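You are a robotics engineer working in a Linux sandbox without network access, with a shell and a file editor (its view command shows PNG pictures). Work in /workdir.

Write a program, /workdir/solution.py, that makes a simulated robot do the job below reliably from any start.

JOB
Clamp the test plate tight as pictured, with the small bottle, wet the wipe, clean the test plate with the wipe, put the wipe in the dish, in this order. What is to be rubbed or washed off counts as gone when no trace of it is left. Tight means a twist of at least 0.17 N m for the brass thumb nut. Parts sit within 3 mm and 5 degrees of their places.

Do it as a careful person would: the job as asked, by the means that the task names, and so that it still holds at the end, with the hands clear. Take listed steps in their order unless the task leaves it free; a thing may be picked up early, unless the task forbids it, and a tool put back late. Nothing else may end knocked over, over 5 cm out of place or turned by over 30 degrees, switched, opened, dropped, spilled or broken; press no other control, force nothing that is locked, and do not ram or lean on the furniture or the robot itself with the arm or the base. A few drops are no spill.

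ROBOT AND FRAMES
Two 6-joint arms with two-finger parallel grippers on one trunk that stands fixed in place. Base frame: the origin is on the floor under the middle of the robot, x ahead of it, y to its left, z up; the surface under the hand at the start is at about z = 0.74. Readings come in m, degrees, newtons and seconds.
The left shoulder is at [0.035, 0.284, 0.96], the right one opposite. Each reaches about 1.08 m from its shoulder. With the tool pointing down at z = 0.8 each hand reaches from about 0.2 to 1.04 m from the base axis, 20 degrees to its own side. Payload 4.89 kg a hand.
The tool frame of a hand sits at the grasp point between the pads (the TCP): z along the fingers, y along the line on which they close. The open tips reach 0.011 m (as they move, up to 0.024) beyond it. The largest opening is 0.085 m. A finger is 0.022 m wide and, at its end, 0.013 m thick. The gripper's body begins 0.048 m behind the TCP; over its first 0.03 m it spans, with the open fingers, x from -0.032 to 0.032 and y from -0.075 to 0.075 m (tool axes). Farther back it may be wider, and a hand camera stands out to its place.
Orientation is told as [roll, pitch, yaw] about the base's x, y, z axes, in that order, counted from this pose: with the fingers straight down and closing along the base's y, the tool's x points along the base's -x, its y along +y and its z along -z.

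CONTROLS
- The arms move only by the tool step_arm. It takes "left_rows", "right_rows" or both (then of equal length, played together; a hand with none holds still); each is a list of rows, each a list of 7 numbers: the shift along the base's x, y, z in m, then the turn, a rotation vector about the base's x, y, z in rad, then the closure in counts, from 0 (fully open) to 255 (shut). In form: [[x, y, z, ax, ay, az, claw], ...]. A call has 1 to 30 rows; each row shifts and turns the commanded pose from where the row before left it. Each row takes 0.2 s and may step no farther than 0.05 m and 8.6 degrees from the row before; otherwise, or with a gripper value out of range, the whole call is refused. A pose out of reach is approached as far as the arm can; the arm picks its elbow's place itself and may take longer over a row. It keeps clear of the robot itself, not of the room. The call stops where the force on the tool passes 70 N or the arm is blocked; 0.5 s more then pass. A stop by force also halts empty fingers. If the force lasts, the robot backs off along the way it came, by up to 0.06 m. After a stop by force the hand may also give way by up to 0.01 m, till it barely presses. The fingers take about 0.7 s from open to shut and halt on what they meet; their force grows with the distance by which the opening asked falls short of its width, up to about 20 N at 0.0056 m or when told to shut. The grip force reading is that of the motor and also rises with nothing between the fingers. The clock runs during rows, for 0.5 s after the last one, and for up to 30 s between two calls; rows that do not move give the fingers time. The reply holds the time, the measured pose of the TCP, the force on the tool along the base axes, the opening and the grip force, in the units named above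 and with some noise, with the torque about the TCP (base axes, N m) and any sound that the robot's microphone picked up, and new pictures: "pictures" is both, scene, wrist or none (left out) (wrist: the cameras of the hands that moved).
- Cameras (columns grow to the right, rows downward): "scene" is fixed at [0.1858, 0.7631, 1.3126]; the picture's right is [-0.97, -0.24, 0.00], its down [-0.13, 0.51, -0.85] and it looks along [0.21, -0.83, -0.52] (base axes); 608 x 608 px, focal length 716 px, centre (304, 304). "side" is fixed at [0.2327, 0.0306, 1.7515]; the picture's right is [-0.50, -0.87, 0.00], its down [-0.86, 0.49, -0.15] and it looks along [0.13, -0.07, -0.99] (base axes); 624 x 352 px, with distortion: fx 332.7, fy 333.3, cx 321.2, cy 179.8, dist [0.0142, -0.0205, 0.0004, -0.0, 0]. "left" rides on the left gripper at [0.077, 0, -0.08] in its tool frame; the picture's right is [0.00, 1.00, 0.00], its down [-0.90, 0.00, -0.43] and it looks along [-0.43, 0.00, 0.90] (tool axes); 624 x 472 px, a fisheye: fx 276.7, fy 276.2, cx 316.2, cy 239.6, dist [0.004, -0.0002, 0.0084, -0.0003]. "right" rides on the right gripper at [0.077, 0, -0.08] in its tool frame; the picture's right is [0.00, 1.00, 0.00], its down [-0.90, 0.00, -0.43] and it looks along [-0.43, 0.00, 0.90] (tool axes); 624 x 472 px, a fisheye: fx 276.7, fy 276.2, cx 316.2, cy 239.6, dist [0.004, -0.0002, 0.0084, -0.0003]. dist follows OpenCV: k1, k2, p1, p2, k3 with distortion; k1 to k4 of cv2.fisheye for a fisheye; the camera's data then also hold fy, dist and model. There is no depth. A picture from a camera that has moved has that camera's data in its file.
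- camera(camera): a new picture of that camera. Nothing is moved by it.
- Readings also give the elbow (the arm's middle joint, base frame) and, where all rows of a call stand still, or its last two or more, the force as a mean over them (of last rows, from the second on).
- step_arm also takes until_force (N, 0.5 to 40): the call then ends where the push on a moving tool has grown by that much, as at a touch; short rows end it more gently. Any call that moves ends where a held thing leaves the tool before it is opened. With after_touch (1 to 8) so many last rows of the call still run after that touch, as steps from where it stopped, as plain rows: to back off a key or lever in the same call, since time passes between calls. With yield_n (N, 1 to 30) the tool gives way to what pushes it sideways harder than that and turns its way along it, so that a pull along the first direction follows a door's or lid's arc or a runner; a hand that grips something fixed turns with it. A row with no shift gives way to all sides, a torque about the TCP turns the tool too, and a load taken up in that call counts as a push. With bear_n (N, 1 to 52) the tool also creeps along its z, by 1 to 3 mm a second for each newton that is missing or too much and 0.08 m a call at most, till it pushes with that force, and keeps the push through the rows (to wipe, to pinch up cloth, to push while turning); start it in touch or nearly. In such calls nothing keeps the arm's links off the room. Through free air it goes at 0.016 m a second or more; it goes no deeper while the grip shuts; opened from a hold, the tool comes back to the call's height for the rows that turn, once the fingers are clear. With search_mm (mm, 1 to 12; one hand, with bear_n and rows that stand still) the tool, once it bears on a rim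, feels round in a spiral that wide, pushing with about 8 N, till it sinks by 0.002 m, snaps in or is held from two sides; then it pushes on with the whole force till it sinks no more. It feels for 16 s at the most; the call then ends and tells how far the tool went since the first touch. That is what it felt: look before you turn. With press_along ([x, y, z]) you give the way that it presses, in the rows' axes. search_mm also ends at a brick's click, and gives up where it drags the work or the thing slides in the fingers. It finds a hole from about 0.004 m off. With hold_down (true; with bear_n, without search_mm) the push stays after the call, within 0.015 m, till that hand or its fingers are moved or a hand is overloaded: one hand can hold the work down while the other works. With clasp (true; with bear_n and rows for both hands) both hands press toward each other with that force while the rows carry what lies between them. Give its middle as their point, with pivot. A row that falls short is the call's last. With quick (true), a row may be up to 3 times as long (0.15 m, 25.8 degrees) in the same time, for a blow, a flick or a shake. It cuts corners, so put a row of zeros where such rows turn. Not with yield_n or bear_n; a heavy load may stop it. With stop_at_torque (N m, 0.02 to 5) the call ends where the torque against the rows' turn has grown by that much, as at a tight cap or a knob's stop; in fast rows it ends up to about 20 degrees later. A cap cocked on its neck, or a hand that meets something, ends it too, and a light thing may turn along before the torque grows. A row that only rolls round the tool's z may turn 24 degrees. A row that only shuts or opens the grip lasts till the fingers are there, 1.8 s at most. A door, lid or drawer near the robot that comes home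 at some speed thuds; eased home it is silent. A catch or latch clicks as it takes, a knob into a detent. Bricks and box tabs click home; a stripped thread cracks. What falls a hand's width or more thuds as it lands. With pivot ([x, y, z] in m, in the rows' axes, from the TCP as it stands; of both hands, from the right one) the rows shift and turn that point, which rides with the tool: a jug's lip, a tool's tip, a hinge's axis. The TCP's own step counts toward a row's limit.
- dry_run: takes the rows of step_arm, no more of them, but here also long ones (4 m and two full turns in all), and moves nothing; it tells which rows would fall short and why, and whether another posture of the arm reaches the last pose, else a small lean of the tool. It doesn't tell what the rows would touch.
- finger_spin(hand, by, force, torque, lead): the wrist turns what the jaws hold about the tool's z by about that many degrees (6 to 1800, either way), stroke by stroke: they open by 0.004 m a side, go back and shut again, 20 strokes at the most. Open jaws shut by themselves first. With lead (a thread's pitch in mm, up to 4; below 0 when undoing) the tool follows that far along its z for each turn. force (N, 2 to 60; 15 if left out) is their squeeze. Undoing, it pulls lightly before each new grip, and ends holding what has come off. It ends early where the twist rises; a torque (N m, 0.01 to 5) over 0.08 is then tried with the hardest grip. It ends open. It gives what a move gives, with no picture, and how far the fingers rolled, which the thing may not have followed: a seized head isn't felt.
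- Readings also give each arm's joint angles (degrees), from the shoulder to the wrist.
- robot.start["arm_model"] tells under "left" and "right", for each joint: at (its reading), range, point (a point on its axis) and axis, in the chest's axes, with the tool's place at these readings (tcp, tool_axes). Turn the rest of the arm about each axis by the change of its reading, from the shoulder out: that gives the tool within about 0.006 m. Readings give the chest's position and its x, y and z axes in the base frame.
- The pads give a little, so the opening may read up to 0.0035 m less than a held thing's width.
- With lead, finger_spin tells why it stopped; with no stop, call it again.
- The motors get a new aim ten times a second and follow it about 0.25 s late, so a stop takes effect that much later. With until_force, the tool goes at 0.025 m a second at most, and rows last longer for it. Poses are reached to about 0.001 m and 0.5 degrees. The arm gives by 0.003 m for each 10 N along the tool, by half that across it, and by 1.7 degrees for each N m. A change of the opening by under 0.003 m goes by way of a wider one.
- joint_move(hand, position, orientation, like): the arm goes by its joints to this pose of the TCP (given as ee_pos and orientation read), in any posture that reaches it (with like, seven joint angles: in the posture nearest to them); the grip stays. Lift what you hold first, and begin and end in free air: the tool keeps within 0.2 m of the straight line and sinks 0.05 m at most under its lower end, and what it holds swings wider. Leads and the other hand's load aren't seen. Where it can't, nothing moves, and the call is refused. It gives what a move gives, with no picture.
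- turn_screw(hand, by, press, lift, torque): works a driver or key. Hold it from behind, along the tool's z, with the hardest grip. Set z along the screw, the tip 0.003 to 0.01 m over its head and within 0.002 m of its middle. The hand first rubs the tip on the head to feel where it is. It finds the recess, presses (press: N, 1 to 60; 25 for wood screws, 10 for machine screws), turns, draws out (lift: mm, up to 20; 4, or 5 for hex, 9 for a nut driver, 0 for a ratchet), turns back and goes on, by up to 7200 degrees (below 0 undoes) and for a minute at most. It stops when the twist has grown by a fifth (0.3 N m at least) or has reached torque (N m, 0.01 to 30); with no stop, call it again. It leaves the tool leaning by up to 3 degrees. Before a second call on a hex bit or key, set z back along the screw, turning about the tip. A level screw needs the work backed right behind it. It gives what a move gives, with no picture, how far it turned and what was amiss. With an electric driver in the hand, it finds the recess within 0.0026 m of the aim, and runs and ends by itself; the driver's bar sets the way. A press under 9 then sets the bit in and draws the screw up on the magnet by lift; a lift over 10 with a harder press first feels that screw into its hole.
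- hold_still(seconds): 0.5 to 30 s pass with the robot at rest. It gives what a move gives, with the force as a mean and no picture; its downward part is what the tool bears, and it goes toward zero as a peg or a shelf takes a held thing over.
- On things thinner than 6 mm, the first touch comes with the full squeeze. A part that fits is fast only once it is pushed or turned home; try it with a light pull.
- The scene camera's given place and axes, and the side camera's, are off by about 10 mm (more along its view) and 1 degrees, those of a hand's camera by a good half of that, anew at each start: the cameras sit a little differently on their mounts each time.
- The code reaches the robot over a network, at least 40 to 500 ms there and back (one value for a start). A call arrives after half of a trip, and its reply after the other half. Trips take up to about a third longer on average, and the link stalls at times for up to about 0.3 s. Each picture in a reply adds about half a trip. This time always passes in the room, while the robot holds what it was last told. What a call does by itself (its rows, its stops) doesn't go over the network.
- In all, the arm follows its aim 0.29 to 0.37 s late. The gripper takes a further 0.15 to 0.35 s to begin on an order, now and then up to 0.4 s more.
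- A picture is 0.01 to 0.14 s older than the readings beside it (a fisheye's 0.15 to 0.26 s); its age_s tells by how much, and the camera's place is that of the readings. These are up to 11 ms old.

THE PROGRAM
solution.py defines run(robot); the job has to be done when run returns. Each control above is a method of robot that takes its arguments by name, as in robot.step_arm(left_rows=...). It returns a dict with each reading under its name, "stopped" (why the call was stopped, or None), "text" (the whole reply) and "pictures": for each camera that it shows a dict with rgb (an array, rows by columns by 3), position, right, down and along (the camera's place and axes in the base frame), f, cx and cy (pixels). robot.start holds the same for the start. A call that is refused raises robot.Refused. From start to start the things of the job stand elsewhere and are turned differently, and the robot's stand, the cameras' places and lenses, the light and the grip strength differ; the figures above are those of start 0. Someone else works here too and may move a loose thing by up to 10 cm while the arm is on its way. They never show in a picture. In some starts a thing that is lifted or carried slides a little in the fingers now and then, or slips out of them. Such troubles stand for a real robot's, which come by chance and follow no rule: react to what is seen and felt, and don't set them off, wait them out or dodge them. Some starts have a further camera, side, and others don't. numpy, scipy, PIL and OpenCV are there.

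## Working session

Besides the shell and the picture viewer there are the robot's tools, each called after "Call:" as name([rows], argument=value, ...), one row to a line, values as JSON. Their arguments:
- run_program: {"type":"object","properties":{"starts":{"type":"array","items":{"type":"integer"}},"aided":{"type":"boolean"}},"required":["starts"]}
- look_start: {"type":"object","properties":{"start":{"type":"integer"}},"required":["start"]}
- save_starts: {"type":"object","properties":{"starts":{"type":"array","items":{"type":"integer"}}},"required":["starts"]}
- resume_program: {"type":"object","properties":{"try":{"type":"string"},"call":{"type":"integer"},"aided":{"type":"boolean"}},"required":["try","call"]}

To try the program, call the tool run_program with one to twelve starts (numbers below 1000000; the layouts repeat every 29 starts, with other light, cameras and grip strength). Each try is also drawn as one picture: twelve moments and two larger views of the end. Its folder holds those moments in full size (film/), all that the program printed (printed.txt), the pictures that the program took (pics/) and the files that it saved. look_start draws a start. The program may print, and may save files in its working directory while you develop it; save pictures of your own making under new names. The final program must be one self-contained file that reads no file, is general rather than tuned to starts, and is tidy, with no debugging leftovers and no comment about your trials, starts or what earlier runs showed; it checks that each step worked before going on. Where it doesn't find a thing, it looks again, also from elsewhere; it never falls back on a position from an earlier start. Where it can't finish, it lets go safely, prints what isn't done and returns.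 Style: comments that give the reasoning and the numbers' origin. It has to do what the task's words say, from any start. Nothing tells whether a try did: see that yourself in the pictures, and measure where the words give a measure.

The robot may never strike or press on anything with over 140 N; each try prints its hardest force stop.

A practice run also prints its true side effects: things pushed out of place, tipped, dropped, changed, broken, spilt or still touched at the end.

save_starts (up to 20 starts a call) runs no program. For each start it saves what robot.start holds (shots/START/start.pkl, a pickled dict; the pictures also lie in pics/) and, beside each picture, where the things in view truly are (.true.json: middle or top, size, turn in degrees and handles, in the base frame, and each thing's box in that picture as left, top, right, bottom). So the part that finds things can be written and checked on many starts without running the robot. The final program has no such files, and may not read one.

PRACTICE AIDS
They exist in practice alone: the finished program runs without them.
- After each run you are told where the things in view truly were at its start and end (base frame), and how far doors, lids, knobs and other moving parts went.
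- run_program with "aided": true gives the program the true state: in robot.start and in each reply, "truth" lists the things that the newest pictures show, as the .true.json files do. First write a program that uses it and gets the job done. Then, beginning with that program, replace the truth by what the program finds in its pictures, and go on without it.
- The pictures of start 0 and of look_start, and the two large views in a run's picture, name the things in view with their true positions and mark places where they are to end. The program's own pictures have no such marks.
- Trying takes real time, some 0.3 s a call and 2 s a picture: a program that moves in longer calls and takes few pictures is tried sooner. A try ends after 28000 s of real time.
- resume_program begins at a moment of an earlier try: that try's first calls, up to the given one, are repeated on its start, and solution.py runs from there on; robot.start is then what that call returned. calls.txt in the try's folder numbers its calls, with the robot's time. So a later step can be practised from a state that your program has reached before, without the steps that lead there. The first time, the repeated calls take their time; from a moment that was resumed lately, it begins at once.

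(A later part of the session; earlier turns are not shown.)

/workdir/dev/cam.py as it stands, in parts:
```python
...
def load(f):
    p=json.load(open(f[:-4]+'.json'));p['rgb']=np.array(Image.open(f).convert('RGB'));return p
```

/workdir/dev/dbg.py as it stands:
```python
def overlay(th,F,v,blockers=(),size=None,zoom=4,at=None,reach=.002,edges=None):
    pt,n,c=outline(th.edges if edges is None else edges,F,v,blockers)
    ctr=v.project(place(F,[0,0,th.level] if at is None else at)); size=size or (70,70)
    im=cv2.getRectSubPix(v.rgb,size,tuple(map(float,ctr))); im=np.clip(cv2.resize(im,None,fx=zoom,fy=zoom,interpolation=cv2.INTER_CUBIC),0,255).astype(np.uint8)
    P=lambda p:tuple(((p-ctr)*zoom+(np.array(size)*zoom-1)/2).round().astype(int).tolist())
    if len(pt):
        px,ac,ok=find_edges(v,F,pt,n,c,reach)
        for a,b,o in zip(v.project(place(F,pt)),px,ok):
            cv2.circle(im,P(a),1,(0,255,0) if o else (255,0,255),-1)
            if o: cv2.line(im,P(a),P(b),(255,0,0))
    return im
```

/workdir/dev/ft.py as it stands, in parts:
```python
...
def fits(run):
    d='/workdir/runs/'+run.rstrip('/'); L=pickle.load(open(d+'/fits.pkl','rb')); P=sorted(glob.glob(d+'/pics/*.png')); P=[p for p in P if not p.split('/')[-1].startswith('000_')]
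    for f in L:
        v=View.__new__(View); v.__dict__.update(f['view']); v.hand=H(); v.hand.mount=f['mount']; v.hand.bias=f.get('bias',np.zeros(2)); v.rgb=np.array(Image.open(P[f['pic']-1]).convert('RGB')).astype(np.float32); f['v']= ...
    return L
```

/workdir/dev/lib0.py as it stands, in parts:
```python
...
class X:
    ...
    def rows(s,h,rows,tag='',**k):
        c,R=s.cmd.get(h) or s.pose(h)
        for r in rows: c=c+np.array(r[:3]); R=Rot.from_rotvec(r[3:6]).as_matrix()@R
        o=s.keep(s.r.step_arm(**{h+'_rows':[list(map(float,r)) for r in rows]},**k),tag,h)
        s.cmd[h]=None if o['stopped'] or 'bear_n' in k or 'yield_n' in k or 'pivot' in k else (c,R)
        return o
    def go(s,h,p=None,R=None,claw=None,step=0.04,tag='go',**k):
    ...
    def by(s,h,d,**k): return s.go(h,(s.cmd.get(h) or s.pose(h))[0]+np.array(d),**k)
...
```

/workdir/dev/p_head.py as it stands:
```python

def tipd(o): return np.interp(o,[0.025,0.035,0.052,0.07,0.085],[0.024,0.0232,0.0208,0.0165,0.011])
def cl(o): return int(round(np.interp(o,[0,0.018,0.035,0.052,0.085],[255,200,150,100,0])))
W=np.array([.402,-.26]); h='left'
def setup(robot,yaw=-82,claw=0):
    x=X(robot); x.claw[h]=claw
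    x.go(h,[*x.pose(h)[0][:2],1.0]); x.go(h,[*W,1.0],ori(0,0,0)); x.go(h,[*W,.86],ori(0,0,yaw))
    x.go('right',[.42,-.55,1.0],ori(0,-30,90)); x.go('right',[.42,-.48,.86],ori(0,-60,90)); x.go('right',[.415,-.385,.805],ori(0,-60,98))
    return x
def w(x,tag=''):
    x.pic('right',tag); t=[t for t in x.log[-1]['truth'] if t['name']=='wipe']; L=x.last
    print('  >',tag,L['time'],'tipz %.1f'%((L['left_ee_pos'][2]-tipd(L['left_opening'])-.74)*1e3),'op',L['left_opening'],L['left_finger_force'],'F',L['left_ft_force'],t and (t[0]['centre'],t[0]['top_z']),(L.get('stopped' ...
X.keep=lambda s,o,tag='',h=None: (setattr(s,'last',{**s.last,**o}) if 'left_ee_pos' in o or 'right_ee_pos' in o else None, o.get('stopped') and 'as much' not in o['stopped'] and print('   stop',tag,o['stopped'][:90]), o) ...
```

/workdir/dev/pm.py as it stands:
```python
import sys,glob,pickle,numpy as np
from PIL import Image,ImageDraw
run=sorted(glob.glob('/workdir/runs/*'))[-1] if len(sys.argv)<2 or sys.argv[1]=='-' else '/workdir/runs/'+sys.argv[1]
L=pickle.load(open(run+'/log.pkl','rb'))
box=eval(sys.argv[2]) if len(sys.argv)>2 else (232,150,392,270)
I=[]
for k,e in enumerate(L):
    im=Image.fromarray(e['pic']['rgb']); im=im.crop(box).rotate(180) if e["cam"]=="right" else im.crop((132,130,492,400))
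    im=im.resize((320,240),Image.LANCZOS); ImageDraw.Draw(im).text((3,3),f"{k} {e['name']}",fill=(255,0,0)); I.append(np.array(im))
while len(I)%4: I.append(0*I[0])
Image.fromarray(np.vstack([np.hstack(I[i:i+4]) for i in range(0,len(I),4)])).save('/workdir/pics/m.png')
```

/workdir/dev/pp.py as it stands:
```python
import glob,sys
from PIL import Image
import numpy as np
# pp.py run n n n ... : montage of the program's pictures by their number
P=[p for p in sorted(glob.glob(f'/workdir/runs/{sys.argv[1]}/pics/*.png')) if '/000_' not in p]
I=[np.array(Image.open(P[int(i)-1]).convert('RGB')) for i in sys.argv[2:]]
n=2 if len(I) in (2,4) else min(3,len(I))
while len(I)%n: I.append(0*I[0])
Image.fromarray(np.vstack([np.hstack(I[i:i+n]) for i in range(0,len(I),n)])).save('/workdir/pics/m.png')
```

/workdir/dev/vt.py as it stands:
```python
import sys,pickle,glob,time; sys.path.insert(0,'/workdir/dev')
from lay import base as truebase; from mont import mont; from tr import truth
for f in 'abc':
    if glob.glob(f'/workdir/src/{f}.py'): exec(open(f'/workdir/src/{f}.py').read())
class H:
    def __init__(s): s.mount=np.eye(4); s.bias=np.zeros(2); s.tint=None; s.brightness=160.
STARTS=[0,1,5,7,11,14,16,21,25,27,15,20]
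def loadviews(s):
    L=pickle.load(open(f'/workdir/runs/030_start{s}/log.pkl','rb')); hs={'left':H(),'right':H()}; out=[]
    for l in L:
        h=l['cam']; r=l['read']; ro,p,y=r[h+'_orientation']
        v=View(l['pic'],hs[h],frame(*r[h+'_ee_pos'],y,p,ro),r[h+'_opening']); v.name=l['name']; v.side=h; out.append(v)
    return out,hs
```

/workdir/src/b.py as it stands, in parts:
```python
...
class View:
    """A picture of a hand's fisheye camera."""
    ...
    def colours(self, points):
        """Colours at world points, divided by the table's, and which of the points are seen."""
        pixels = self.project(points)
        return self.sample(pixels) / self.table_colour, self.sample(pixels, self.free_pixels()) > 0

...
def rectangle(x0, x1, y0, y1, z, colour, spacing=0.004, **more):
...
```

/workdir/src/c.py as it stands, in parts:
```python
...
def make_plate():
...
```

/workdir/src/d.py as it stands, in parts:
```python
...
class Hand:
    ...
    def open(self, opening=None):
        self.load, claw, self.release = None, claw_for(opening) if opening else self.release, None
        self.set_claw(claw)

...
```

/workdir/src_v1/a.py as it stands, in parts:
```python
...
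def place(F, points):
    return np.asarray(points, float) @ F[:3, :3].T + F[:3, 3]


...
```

Call:
resume_program(try="041_start13", call=178, aided=true)

```text
start 13: the program ran to its end; ended at 623 s after 32 calls; force stops 0; side effects: none; picture: runs/045_start13/film.png
truly, at the start (base frame, m): test plate middle [0.437, 0.221, 0.749], turned -91.0 degrees; head clamp bar middle [0.555, 0.261, 0.746], turned -97.0 degrees; tail clamp bar middle [0.644, 0.185, 0.747], turned -72.0 degrees; brass thumb nut middle [0.641, 0.039, 0.747], turned 179.0 degrees; brass thumb nut middle [0.584, -0.053, 0.747], turned -96.0 degrees; small bottle middle [0.586, -0.286, 0.813], turned -124.0 degrees; wipe middle [0.402, -0.26, 0.743]; waste top [0.626, -0.164, 0.744], turned -96.0 degrees; small bottle flip lid middle [0.612, -0.303, 0.902], turned to 130.0 degrees (shut 0.0, open 140.0); small bottle cap middle [0.586, -0.286, 0.88], turned -124.0 degrees; dish middle [0.626, -0.164, 0.751], turned -96.0 degrees; keeper cap middle [0.502, 0.59, 0.874], turned -90.0 degrees; scrap tray middle [0.502, 0.455, 0.757], turned -90.0 degrees; leaflet middle [0.84, 0.085, 0.873], turned -87.0 degrees; light switch rocker middle [0.996, -0.42, 1.143], turned to 7.0 degrees (shut -7.0, open 7.0); gum pipe middle [0.502, 0.695, 0.853], turned -90.0 degrees
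truly, at the end (base frame, m): test plate middle [0.452, -0.05, 0.765], turned -90.0 degrees; head clamp bar middle [0.507, -0.051, 0.763], turned 90.0 degrees; tail clamp bar middle [0.644, 0.185, 0.747], turned -72.0 degrees; brass thumb nut middle [0.641, 0.039, 0.747], turned 179.0 degrees; brass thumb nut middle [0.506, 0.01, 0.777], turned 54.0 degrees; small bottle middle [0.585, -0.286, 0.813], turned -125.0 degrees; wipe middle [0.406, -0.26, 0.744]; waste top [0.626, -0.164, 0.744], turned -96.0 degrees; small bottle cap middle [0.585, -0.286, 0.88], turned -125.0 degrees; small bottle flip lid middle [0.61, -0.304, 0.902], turned to 130.1 degrees (shut 0.0, open 140.0); dish middle [0.626, -0.164, 0.751], turned -96.0 degrees
truly, parts that move: small bottle flip lid turns from 0 (shut) to 140 (open) degrees: 130 at the start, 130 to 130.1 on the way, 130.1 at the end; light switch rocker turns from -7 (shut) to 7 (open) degrees: 7 at the start, 7 to 7 on the way, 7 at the end
nd): the held thing left the tool; the commanded pose is now the
  > pinch 588.7 tipz -0.3 op 0.0639 1.1 F [0.5, 0.3, 2.3] ([0.402, -0.26, 0.742], 0.744) stopped in row 10 (left hand): the held thing left the tool; the comma
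  > up 590.5 tipz 13.4 op 0.0222 3.4 F [-1.2, -0.4, -0.4] ([0.401, -0.261, 0.754], 0.768) 
  > turn 1x15 594.6 tipz 14.0 op 0.0208 1.6 F [-0.7, 0.2, 0.1] ([0.403, -0.261, 0.752], 0.765) 
       [[[0.366, -0.246, 0.746], [0.386, -0.292, 0.763], [0.43, -0.287, 0.756], [0.421, -0.227, 0.752]]]
   stop  stopped in row 15 (left hand): the held thing left the tool; the commanded pose is now the
  > turn 1x15 598.6 tipz 13.7 op 0.0253 0.0 F [-1.3, 0.2, -0.4] ([0.406, -0.26, 0.744], 0.754) stopped in row 15 (left hand): the held thing left the tool; the comma
       [[[0.367, -0.252, 0.743], [0.391, -0.297, 0.754], [0.447, -0.271, 0.742], [0.422, -0.224, 0.742]]]
  > turn -2x15 602.7 tipz 13.9 op 0.0225 0.0 F [0.5, -0.5, -0.5] ([0.406, -0.26, 0.744], 0.754) 
       [[[0.367, -0.252, 0.743], [0.391, -0.297, 0.754], [0.447, -0.271, 0.742], [0.422, -0.224, 0.742]]]
  > turn -2x15 606.9 tipz 13.7 op 0.0225 0.0 F [0.0, 1.0, 0.9] ([0.406, -0.26, 0.744], 0.754) 
       [[[0.367, -0.252, 0.743], [0.391, -0.297, 0.754], [0.447, -0.271, 0.742], [0.422, -0.224, 0.742]]]
  > turn 4x15 611.0 tipz 13.5 op 0.0225 0.1 F [-0.5, 0.4, 1.2] ([0.406, -0.26, 0.744], 0.754) 
       [[[0.367, -0.252, 0.743], [0.391, -0.297, 0.754], [0.447, -0.271, 0.742], [0.422, -0.224, 0.742]]]
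  > turn -4x15 615.2 tipz 14.6 op 0.0225 0.1 F [0.8, 0.9, -0.7] ([0.406, -0.26, 0.744], 0.754) 
       [[[0.367, -0.252, 0.743], [0.391, -0.297, 0.754], [0.447, -0.271, 0.742], [0.422, -0.224, 0.742]]]
  > turn 8x2 616.7 tipz 14.4 op 0.0225 0.0 F [-0.2, 0.0, 0.3] ([0.406, -0.26, 0.744], 0.754) 
       [[[0.367, -0.252, 0.743], [0.391, -0.297, 0.754], [0.447, -0.271, 0.742], [0.422, -0.224, 0.742]]]
  > turn 8x2 618.3 tipz 14.4 op 0.0225 0.0 F [-1.0, -0.2, -0.5] ([0.406, -0.26, 0.744], 0.754) 
       [[[0.367, -0.252, 0.743], [0.391, -0.297, 0.754], [0.447, -0.271, 0.742], [0.422, -0.224, 0.742]]]
  > turn 8x2 619.9 tipz 14.4 op 0.0225 0.0 F [0.1, -0.4, -0.4] ([0.406, -0.26, 0.744], 0.754) 
       [[[0.367, -0.252, 0.743], [0.391, -0.297, 0.754], [0.447, -0.271, 0.742], [0.422, -0.224, 0.742]]]
  > turn -8x6 622.3 tipz 13.1 op 0.0225 0.0 F [0.1, 0.6, -0.1] ([0.406, -0.26, 0.744], 0.754) 
       [[[0.367, -0.252, 0.743], [0.391, -0.297, 0.754], [0.447, -0.271, 0.742], [0.422, -0.224, 0.742]]]
```

```bash
cd /workdir; python3 dev/pm.py
```

```text
(no output)
```

View /workdir/pics/m.png

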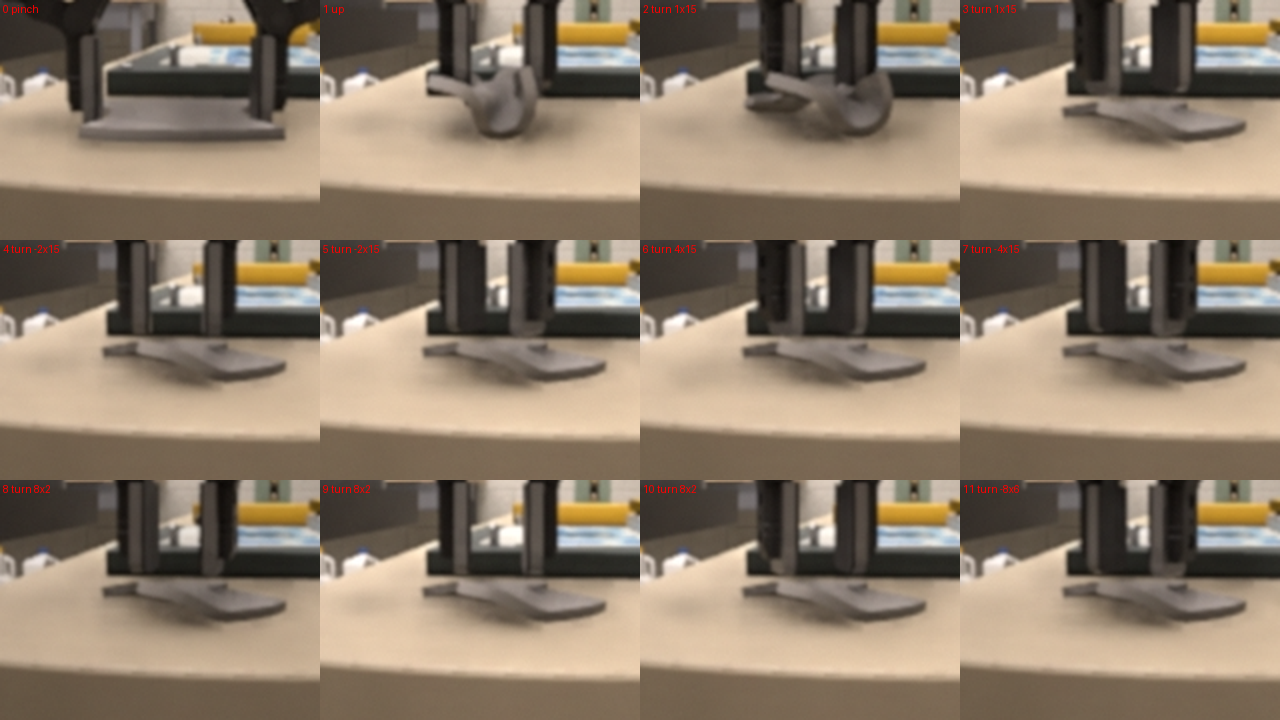

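```bash
cd /workdir; cat >> dev/p_head.py <<'E'
def gather(x,waist,bn=4):
    for k in range(12):
        o=x.last['left_opening']; n=max(1,int((o-waist)/.0035))
        cs=[cl(v) for v in np.linspace(o,waist,n+1)[1:]]
        r=x.rows(h,[[0]*6+[c] for c in ([x.claw[h]]*3 if k==0 else [])+cs+[cs[-1]]*3][:30],bear_n=bn)
        if not r['stopped']: break
    x.claw[h]=cs[-1]
E
cat > dev/p1.py <<'E'
def run(robot):
    x=setup(robot,claw=0)
    x.go(h,[*W,.765]); x.by(h,[0,0,-.025],until_force=2,step=.001)
    gather(x,.022); w(x,'pinch')
    x.by(h,[0,0,.02],step=.008); w(x,'up')
    for d,n in ((1,15),(1,15),(-2,15),(-2,15),(4,15),(-4,15),(8,2),(8,2),(8,2),(-8,6)):
        x.rows(h,[[0]*5+[np.radians(d),x.claw[h]]]*n); w(x,f'turn {d}x{n}')
        if x.last['left_finger_force']<.4: break
E
cat dev/lib0.py dev/p_head.py dev/p1.py > solution.py
```

```text
(no output)
```

Call:
resume_program(try="041_start13", call=178, aided=true)

```text
start 13: the program ran to its end; ended at 604 s after 18 calls; force stops 0; side effects: none; picture: runs/046_start13/film.png
truly, at the start (base frame, m): test plate middle [0.437, 0.221, 0.749], turned -91.0 degrees; head clamp bar middle [0.555, 0.261, 0.746], turned -97.0 degrees; tail clamp bar middle [0.644, 0.185, 0.747], turned -72.0 degrees; brass thumb nut middle [0.641, 0.039, 0.747], turned 179.0 degrees; brass thumb nut middle [0.584, -0.053, 0.747], turned -96.0 degrees; small bottle middle [0.586, -0.286, 0.813], turned -124.0 degrees; wipe middle [0.402, -0.26, 0.743]; waste top [0.626, -0.164, 0.744], turned -96.0 degrees; small bottle flip lid middle [0.612, -0.303, 0.902], turned to 130.0 degrees (shut 0.0, open 140.0); small bottle cap middle [0.586, -0.286, 0.88], turned -124.0 degrees; dish middle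 [0.626, -0.164, 0.751], turned -96.0 degrees; keeper cap middle [0.502, 0.59, 0.874], turned -90.0 degrees; scrap tray middle [0.502, 0.455, 0.757], turned -90.0 degrees; leaflet middle [0.84, 0.085, 0.873], turned -87.0 degrees; light switch rocker middle [0.996, -0.42, 1.143], turned to 7.0 degrees (shut -7.0, open 7.0); gum pipe middle [0.502, 0.695, 0.853], turned -90.0 degrees
truly, at the end (base frame, m): test plate middle [0.452, -0.05, 0.765], turned -90.0 degrees; head clamp bar middle [0.507, -0.051, 0.763], turned 90.0 degrees; tail clamp bar middle [0.644, 0.185, 0.747], turned -72.0 degrees; brass thumb nut middle [0.641, 0.039, 0.747], turned 179.0 degrees; brass thumb nut middle [0.506, 0.01, 0.777], turned 54.0 degrees; small bottle middle [0.585, -0.286, 0.813], turned -125.0 degrees; wipe middle [0.407, -0.263, 0.742]; waste top [0.626, -0.164, 0.744], turned -96.0 degrees; small bottle cap middle [0.585, -0.286, 0.88], turned -125.0 degrees; small bottle flip lid middle [0.61, -0.304, 0.902], turned to 130.1 degrees (shut 0.0, open 140.0); dish middle [0.626, -0.164, 0.751], turned -96.0 degrees
truly, parts that move: small bottle flip lid turns from 0 (shut) to 140 (open) degrees: 130 at the start, 130 to 130.1 on the way, 130.1 at the end; light switch rocker turns from -7 (shut) to 7 (open) degrees: 7 at the start, 7 to 7 on the way, 7 at the end
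  > pinch 592.2 tipz -0.3 op 0.0231 2.4 F [0.7, 0.6, 3.3] ([0.401, -0.26, 0.742], 0.743) 
  > up 594.0 tipz 18.9 op 0.0238 2.9 F [-1.2, -0.4, -0.4] ([0.4, -0.26, 0.761], 0.761) 
  > turn 1x15 598.1 tipz 19.8 op 0.0232 3.3 F [-0.7, 0.2, 0.1] ([0.402, -0.261, 0.761], 0.765) 
  > turn 1x15 602.3 tipz 19.5 op 0.0226 1.3 F [0.3, 0.2, 0.2] ([0.404, -0.262, 0.756], 0.762) 
   stop  stopped in row 4 (left hand): the held thing left the tool; the commanded pose is now the 
  > turn -2x15 603.9 tipz 18.5 op 0.0221 0.0 F [0.5, -0.5, -0.5] ([0.407, -0.263, 0.742], 0.744) stopped in row 4 (left hand): the held thing left the tool; the comman
```

```bash
cd /workdir; python3 dev/pm.py
```

```text
(no output)
```

View /workdir/pics/m.png

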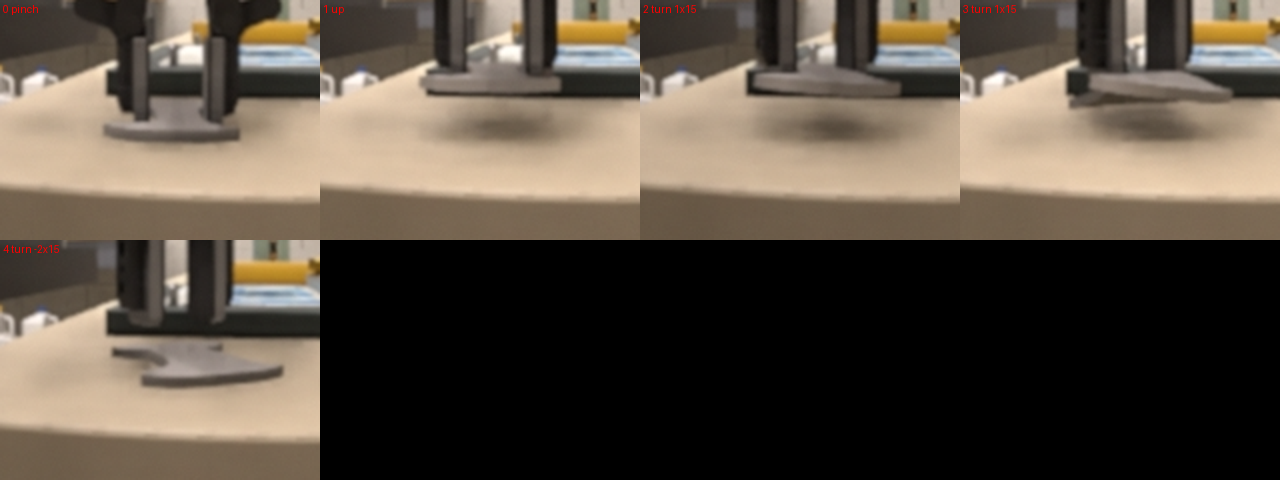

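```bash
cd /workdir; grep -h "check dish" runs/0*/dbg.txt | cut -c1-90 | tail -14; grep -A3 "^\[229 " runs/041_start14/dbg.txt | cut -c1-140 | head -5; sed -n '/^\[29[2-8] /p' runs/041_start0/dbg.txt | cut -c1-200; cat dev/ft.py; cat > dev/t26.py <<'E'
import sys,pickle,glob,numpy as np,cv2
from PIL import Image
exec(''.join(open(f'/workdir/src/{c}.py').read() for c in 'abc'))
from types import SimpleNamespace as N
out=[]
for s in (0,1,2,8,13,14):
    run=f'/workdir/runs/041_start{s}'; P=[p for p in sorted(glob.glob(run+'/pics/*.png')) if '/000_' not in p]
    F=[f for f in pickle.load(open(run+'/fits.pkl','rb')) if f['by']=='settle' and len(f['edges'])==len(make_plate().edges) and f['F'][2,3]>.75 and f['out'][1]>.7]
    f=F[-1]; v=View.__new__(View); v.__dict__.update(f['view']); v.hand=N(mount=f['mount'],bias=f['bias']); v.rgb=np.array(Image.open(P[f['pic']-1]).convert('RGB')).astype(np.float32)
    vv,u=np.mgrid[0.08:-0.08:-0.0005,-0.105:0.105:0.0005]
    rgb,_=v.colours(place(f['out'][0],np.stack([u,vv,0*u],-1)))
    im=np.clip(rgb[...,2:]*[1,1,1]*170,0,255).astype(np.uint8)
    cv2.rectangle(im,(int((.105-.033)/.0005),int((.08-.029)/.0005)),(int((.105+.053)/.0005),int((.08+.029)/.0005)),(255,0,0),1)
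    out.append(im)
Image.fromarray(np.vstack([np.hstack(out[:3]),np.hstack(out[3:])])).save('/workdir/pics/m1.png')
E
python3 dev/t26.py; python3 dev/pp.py 041_start14 67 68
```

```text
[205 p85 425s] DBG check dish q=0.94 moved [-0.6 -0.1  0. ] -0.05
[209 p86 439s] DBG check dish q=0.91 moved [0.4 0.8 0. ] -0.13
[212 p87 446s] DBG check dish q=0.91 moved [0.1 0.1 0. ] 0.17
[133 p25 193s] DBG check dish q=0.92 moved [ 0.2 -0.2  0. ] 0.05
[152 p30 232s] DBG check dish q=0.80 moved [0.1 0.1 0. ] -0.14
[174 p37 278s] DBG check dish q=0.46 moved [ 1.7 -8.2  0. ] 2.85
[208 p49 352s] DBG check dish q=0.78 moved [ 0.2 -0.3  0. ] -0.21
[231 p56 403s] DBG check dish q=0.84 moved [0.2 0.8 0. ] 0.28
[372 p57 440s] DBG check dish q=0.78 moved [-0.2 -0.7  0. ] -0.24
[208 p63 844s] DBG check dish q=0.93 moved [ 0.4 -0.1  0. ] -0.29
[220 p65 897s] DBG check dish q=0.91 moved [ 0.  -0.4  0. ] 0.03
[229 p67 939s] DBG check dish q=0.00 moved [ -0.1 -12.3   0. ] -0.28
[237 p69 963s] DBG check dish q=0.82 moved [0.1 0.3 0. ] -0.01
[250 p71 1062s] DBG check dish q=0.91 moved [-0.2 -0.1  0. ] -0.16
[229 p67 939s] DBG check dish q=0.00 moved [ -0.1 -12.3   0. ] -0.28
[229 p67 939s] DBG find dish merit 0.00 None
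[229 p67 939s] Trouble: the dish is not where it was
[230 p67 942s] DBG stopped stopped in row 7 (left hand): the held thing left the tool; the commanded pose is now the measured one
[230 p67 942s] Trouble: stopped in row 7 (left hand): the held thing left the tool; the commanded pose is now the measured one
[292 p65 1103s] DBG plan wipe left pick [ 0.302 -0.26   0.752 97.976 -0.   ] put [ 0.347  0.032  0.781 89.956 -0.   ] open 0.085
[297 p68 1115s] Trouble: the left hand fell short
[298 p68 1115s] DBG plan wipe left pick [ 0.302 -0.26   0.752 97.976 -0.   ] put [  0.347   0.032   0.781 -90.044  -0.   ] open 0.085
exec(open('/workdir/dev/vt.py').read()); exec(open('/workdir/dev/dbg.py').read())
from PIL import Image
np.set_printoptions(suppress=True)
def fits(run):
    d='/workdir/runs/'+run.rstrip('/'); L=pickle.load(open(d+'/fits.pkl','rb')); P=sorted(glob.glob(d+'/pics/*.png')); P=[p for p in P if not p.split('/')[-1].startswith('000_')]
    for f in L:
        v=View.__new__(View); v.__dict__.update(f['view']); v.hand=H(); v.hand.mount=f['mount']; v.hand.bias=f.get('bias',np.zeros(2)); v.rgb=np.array(Image.open(P[f['pic']-1]).convert('RGB')).astype(np.float32); f['v']=v
    return L
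```

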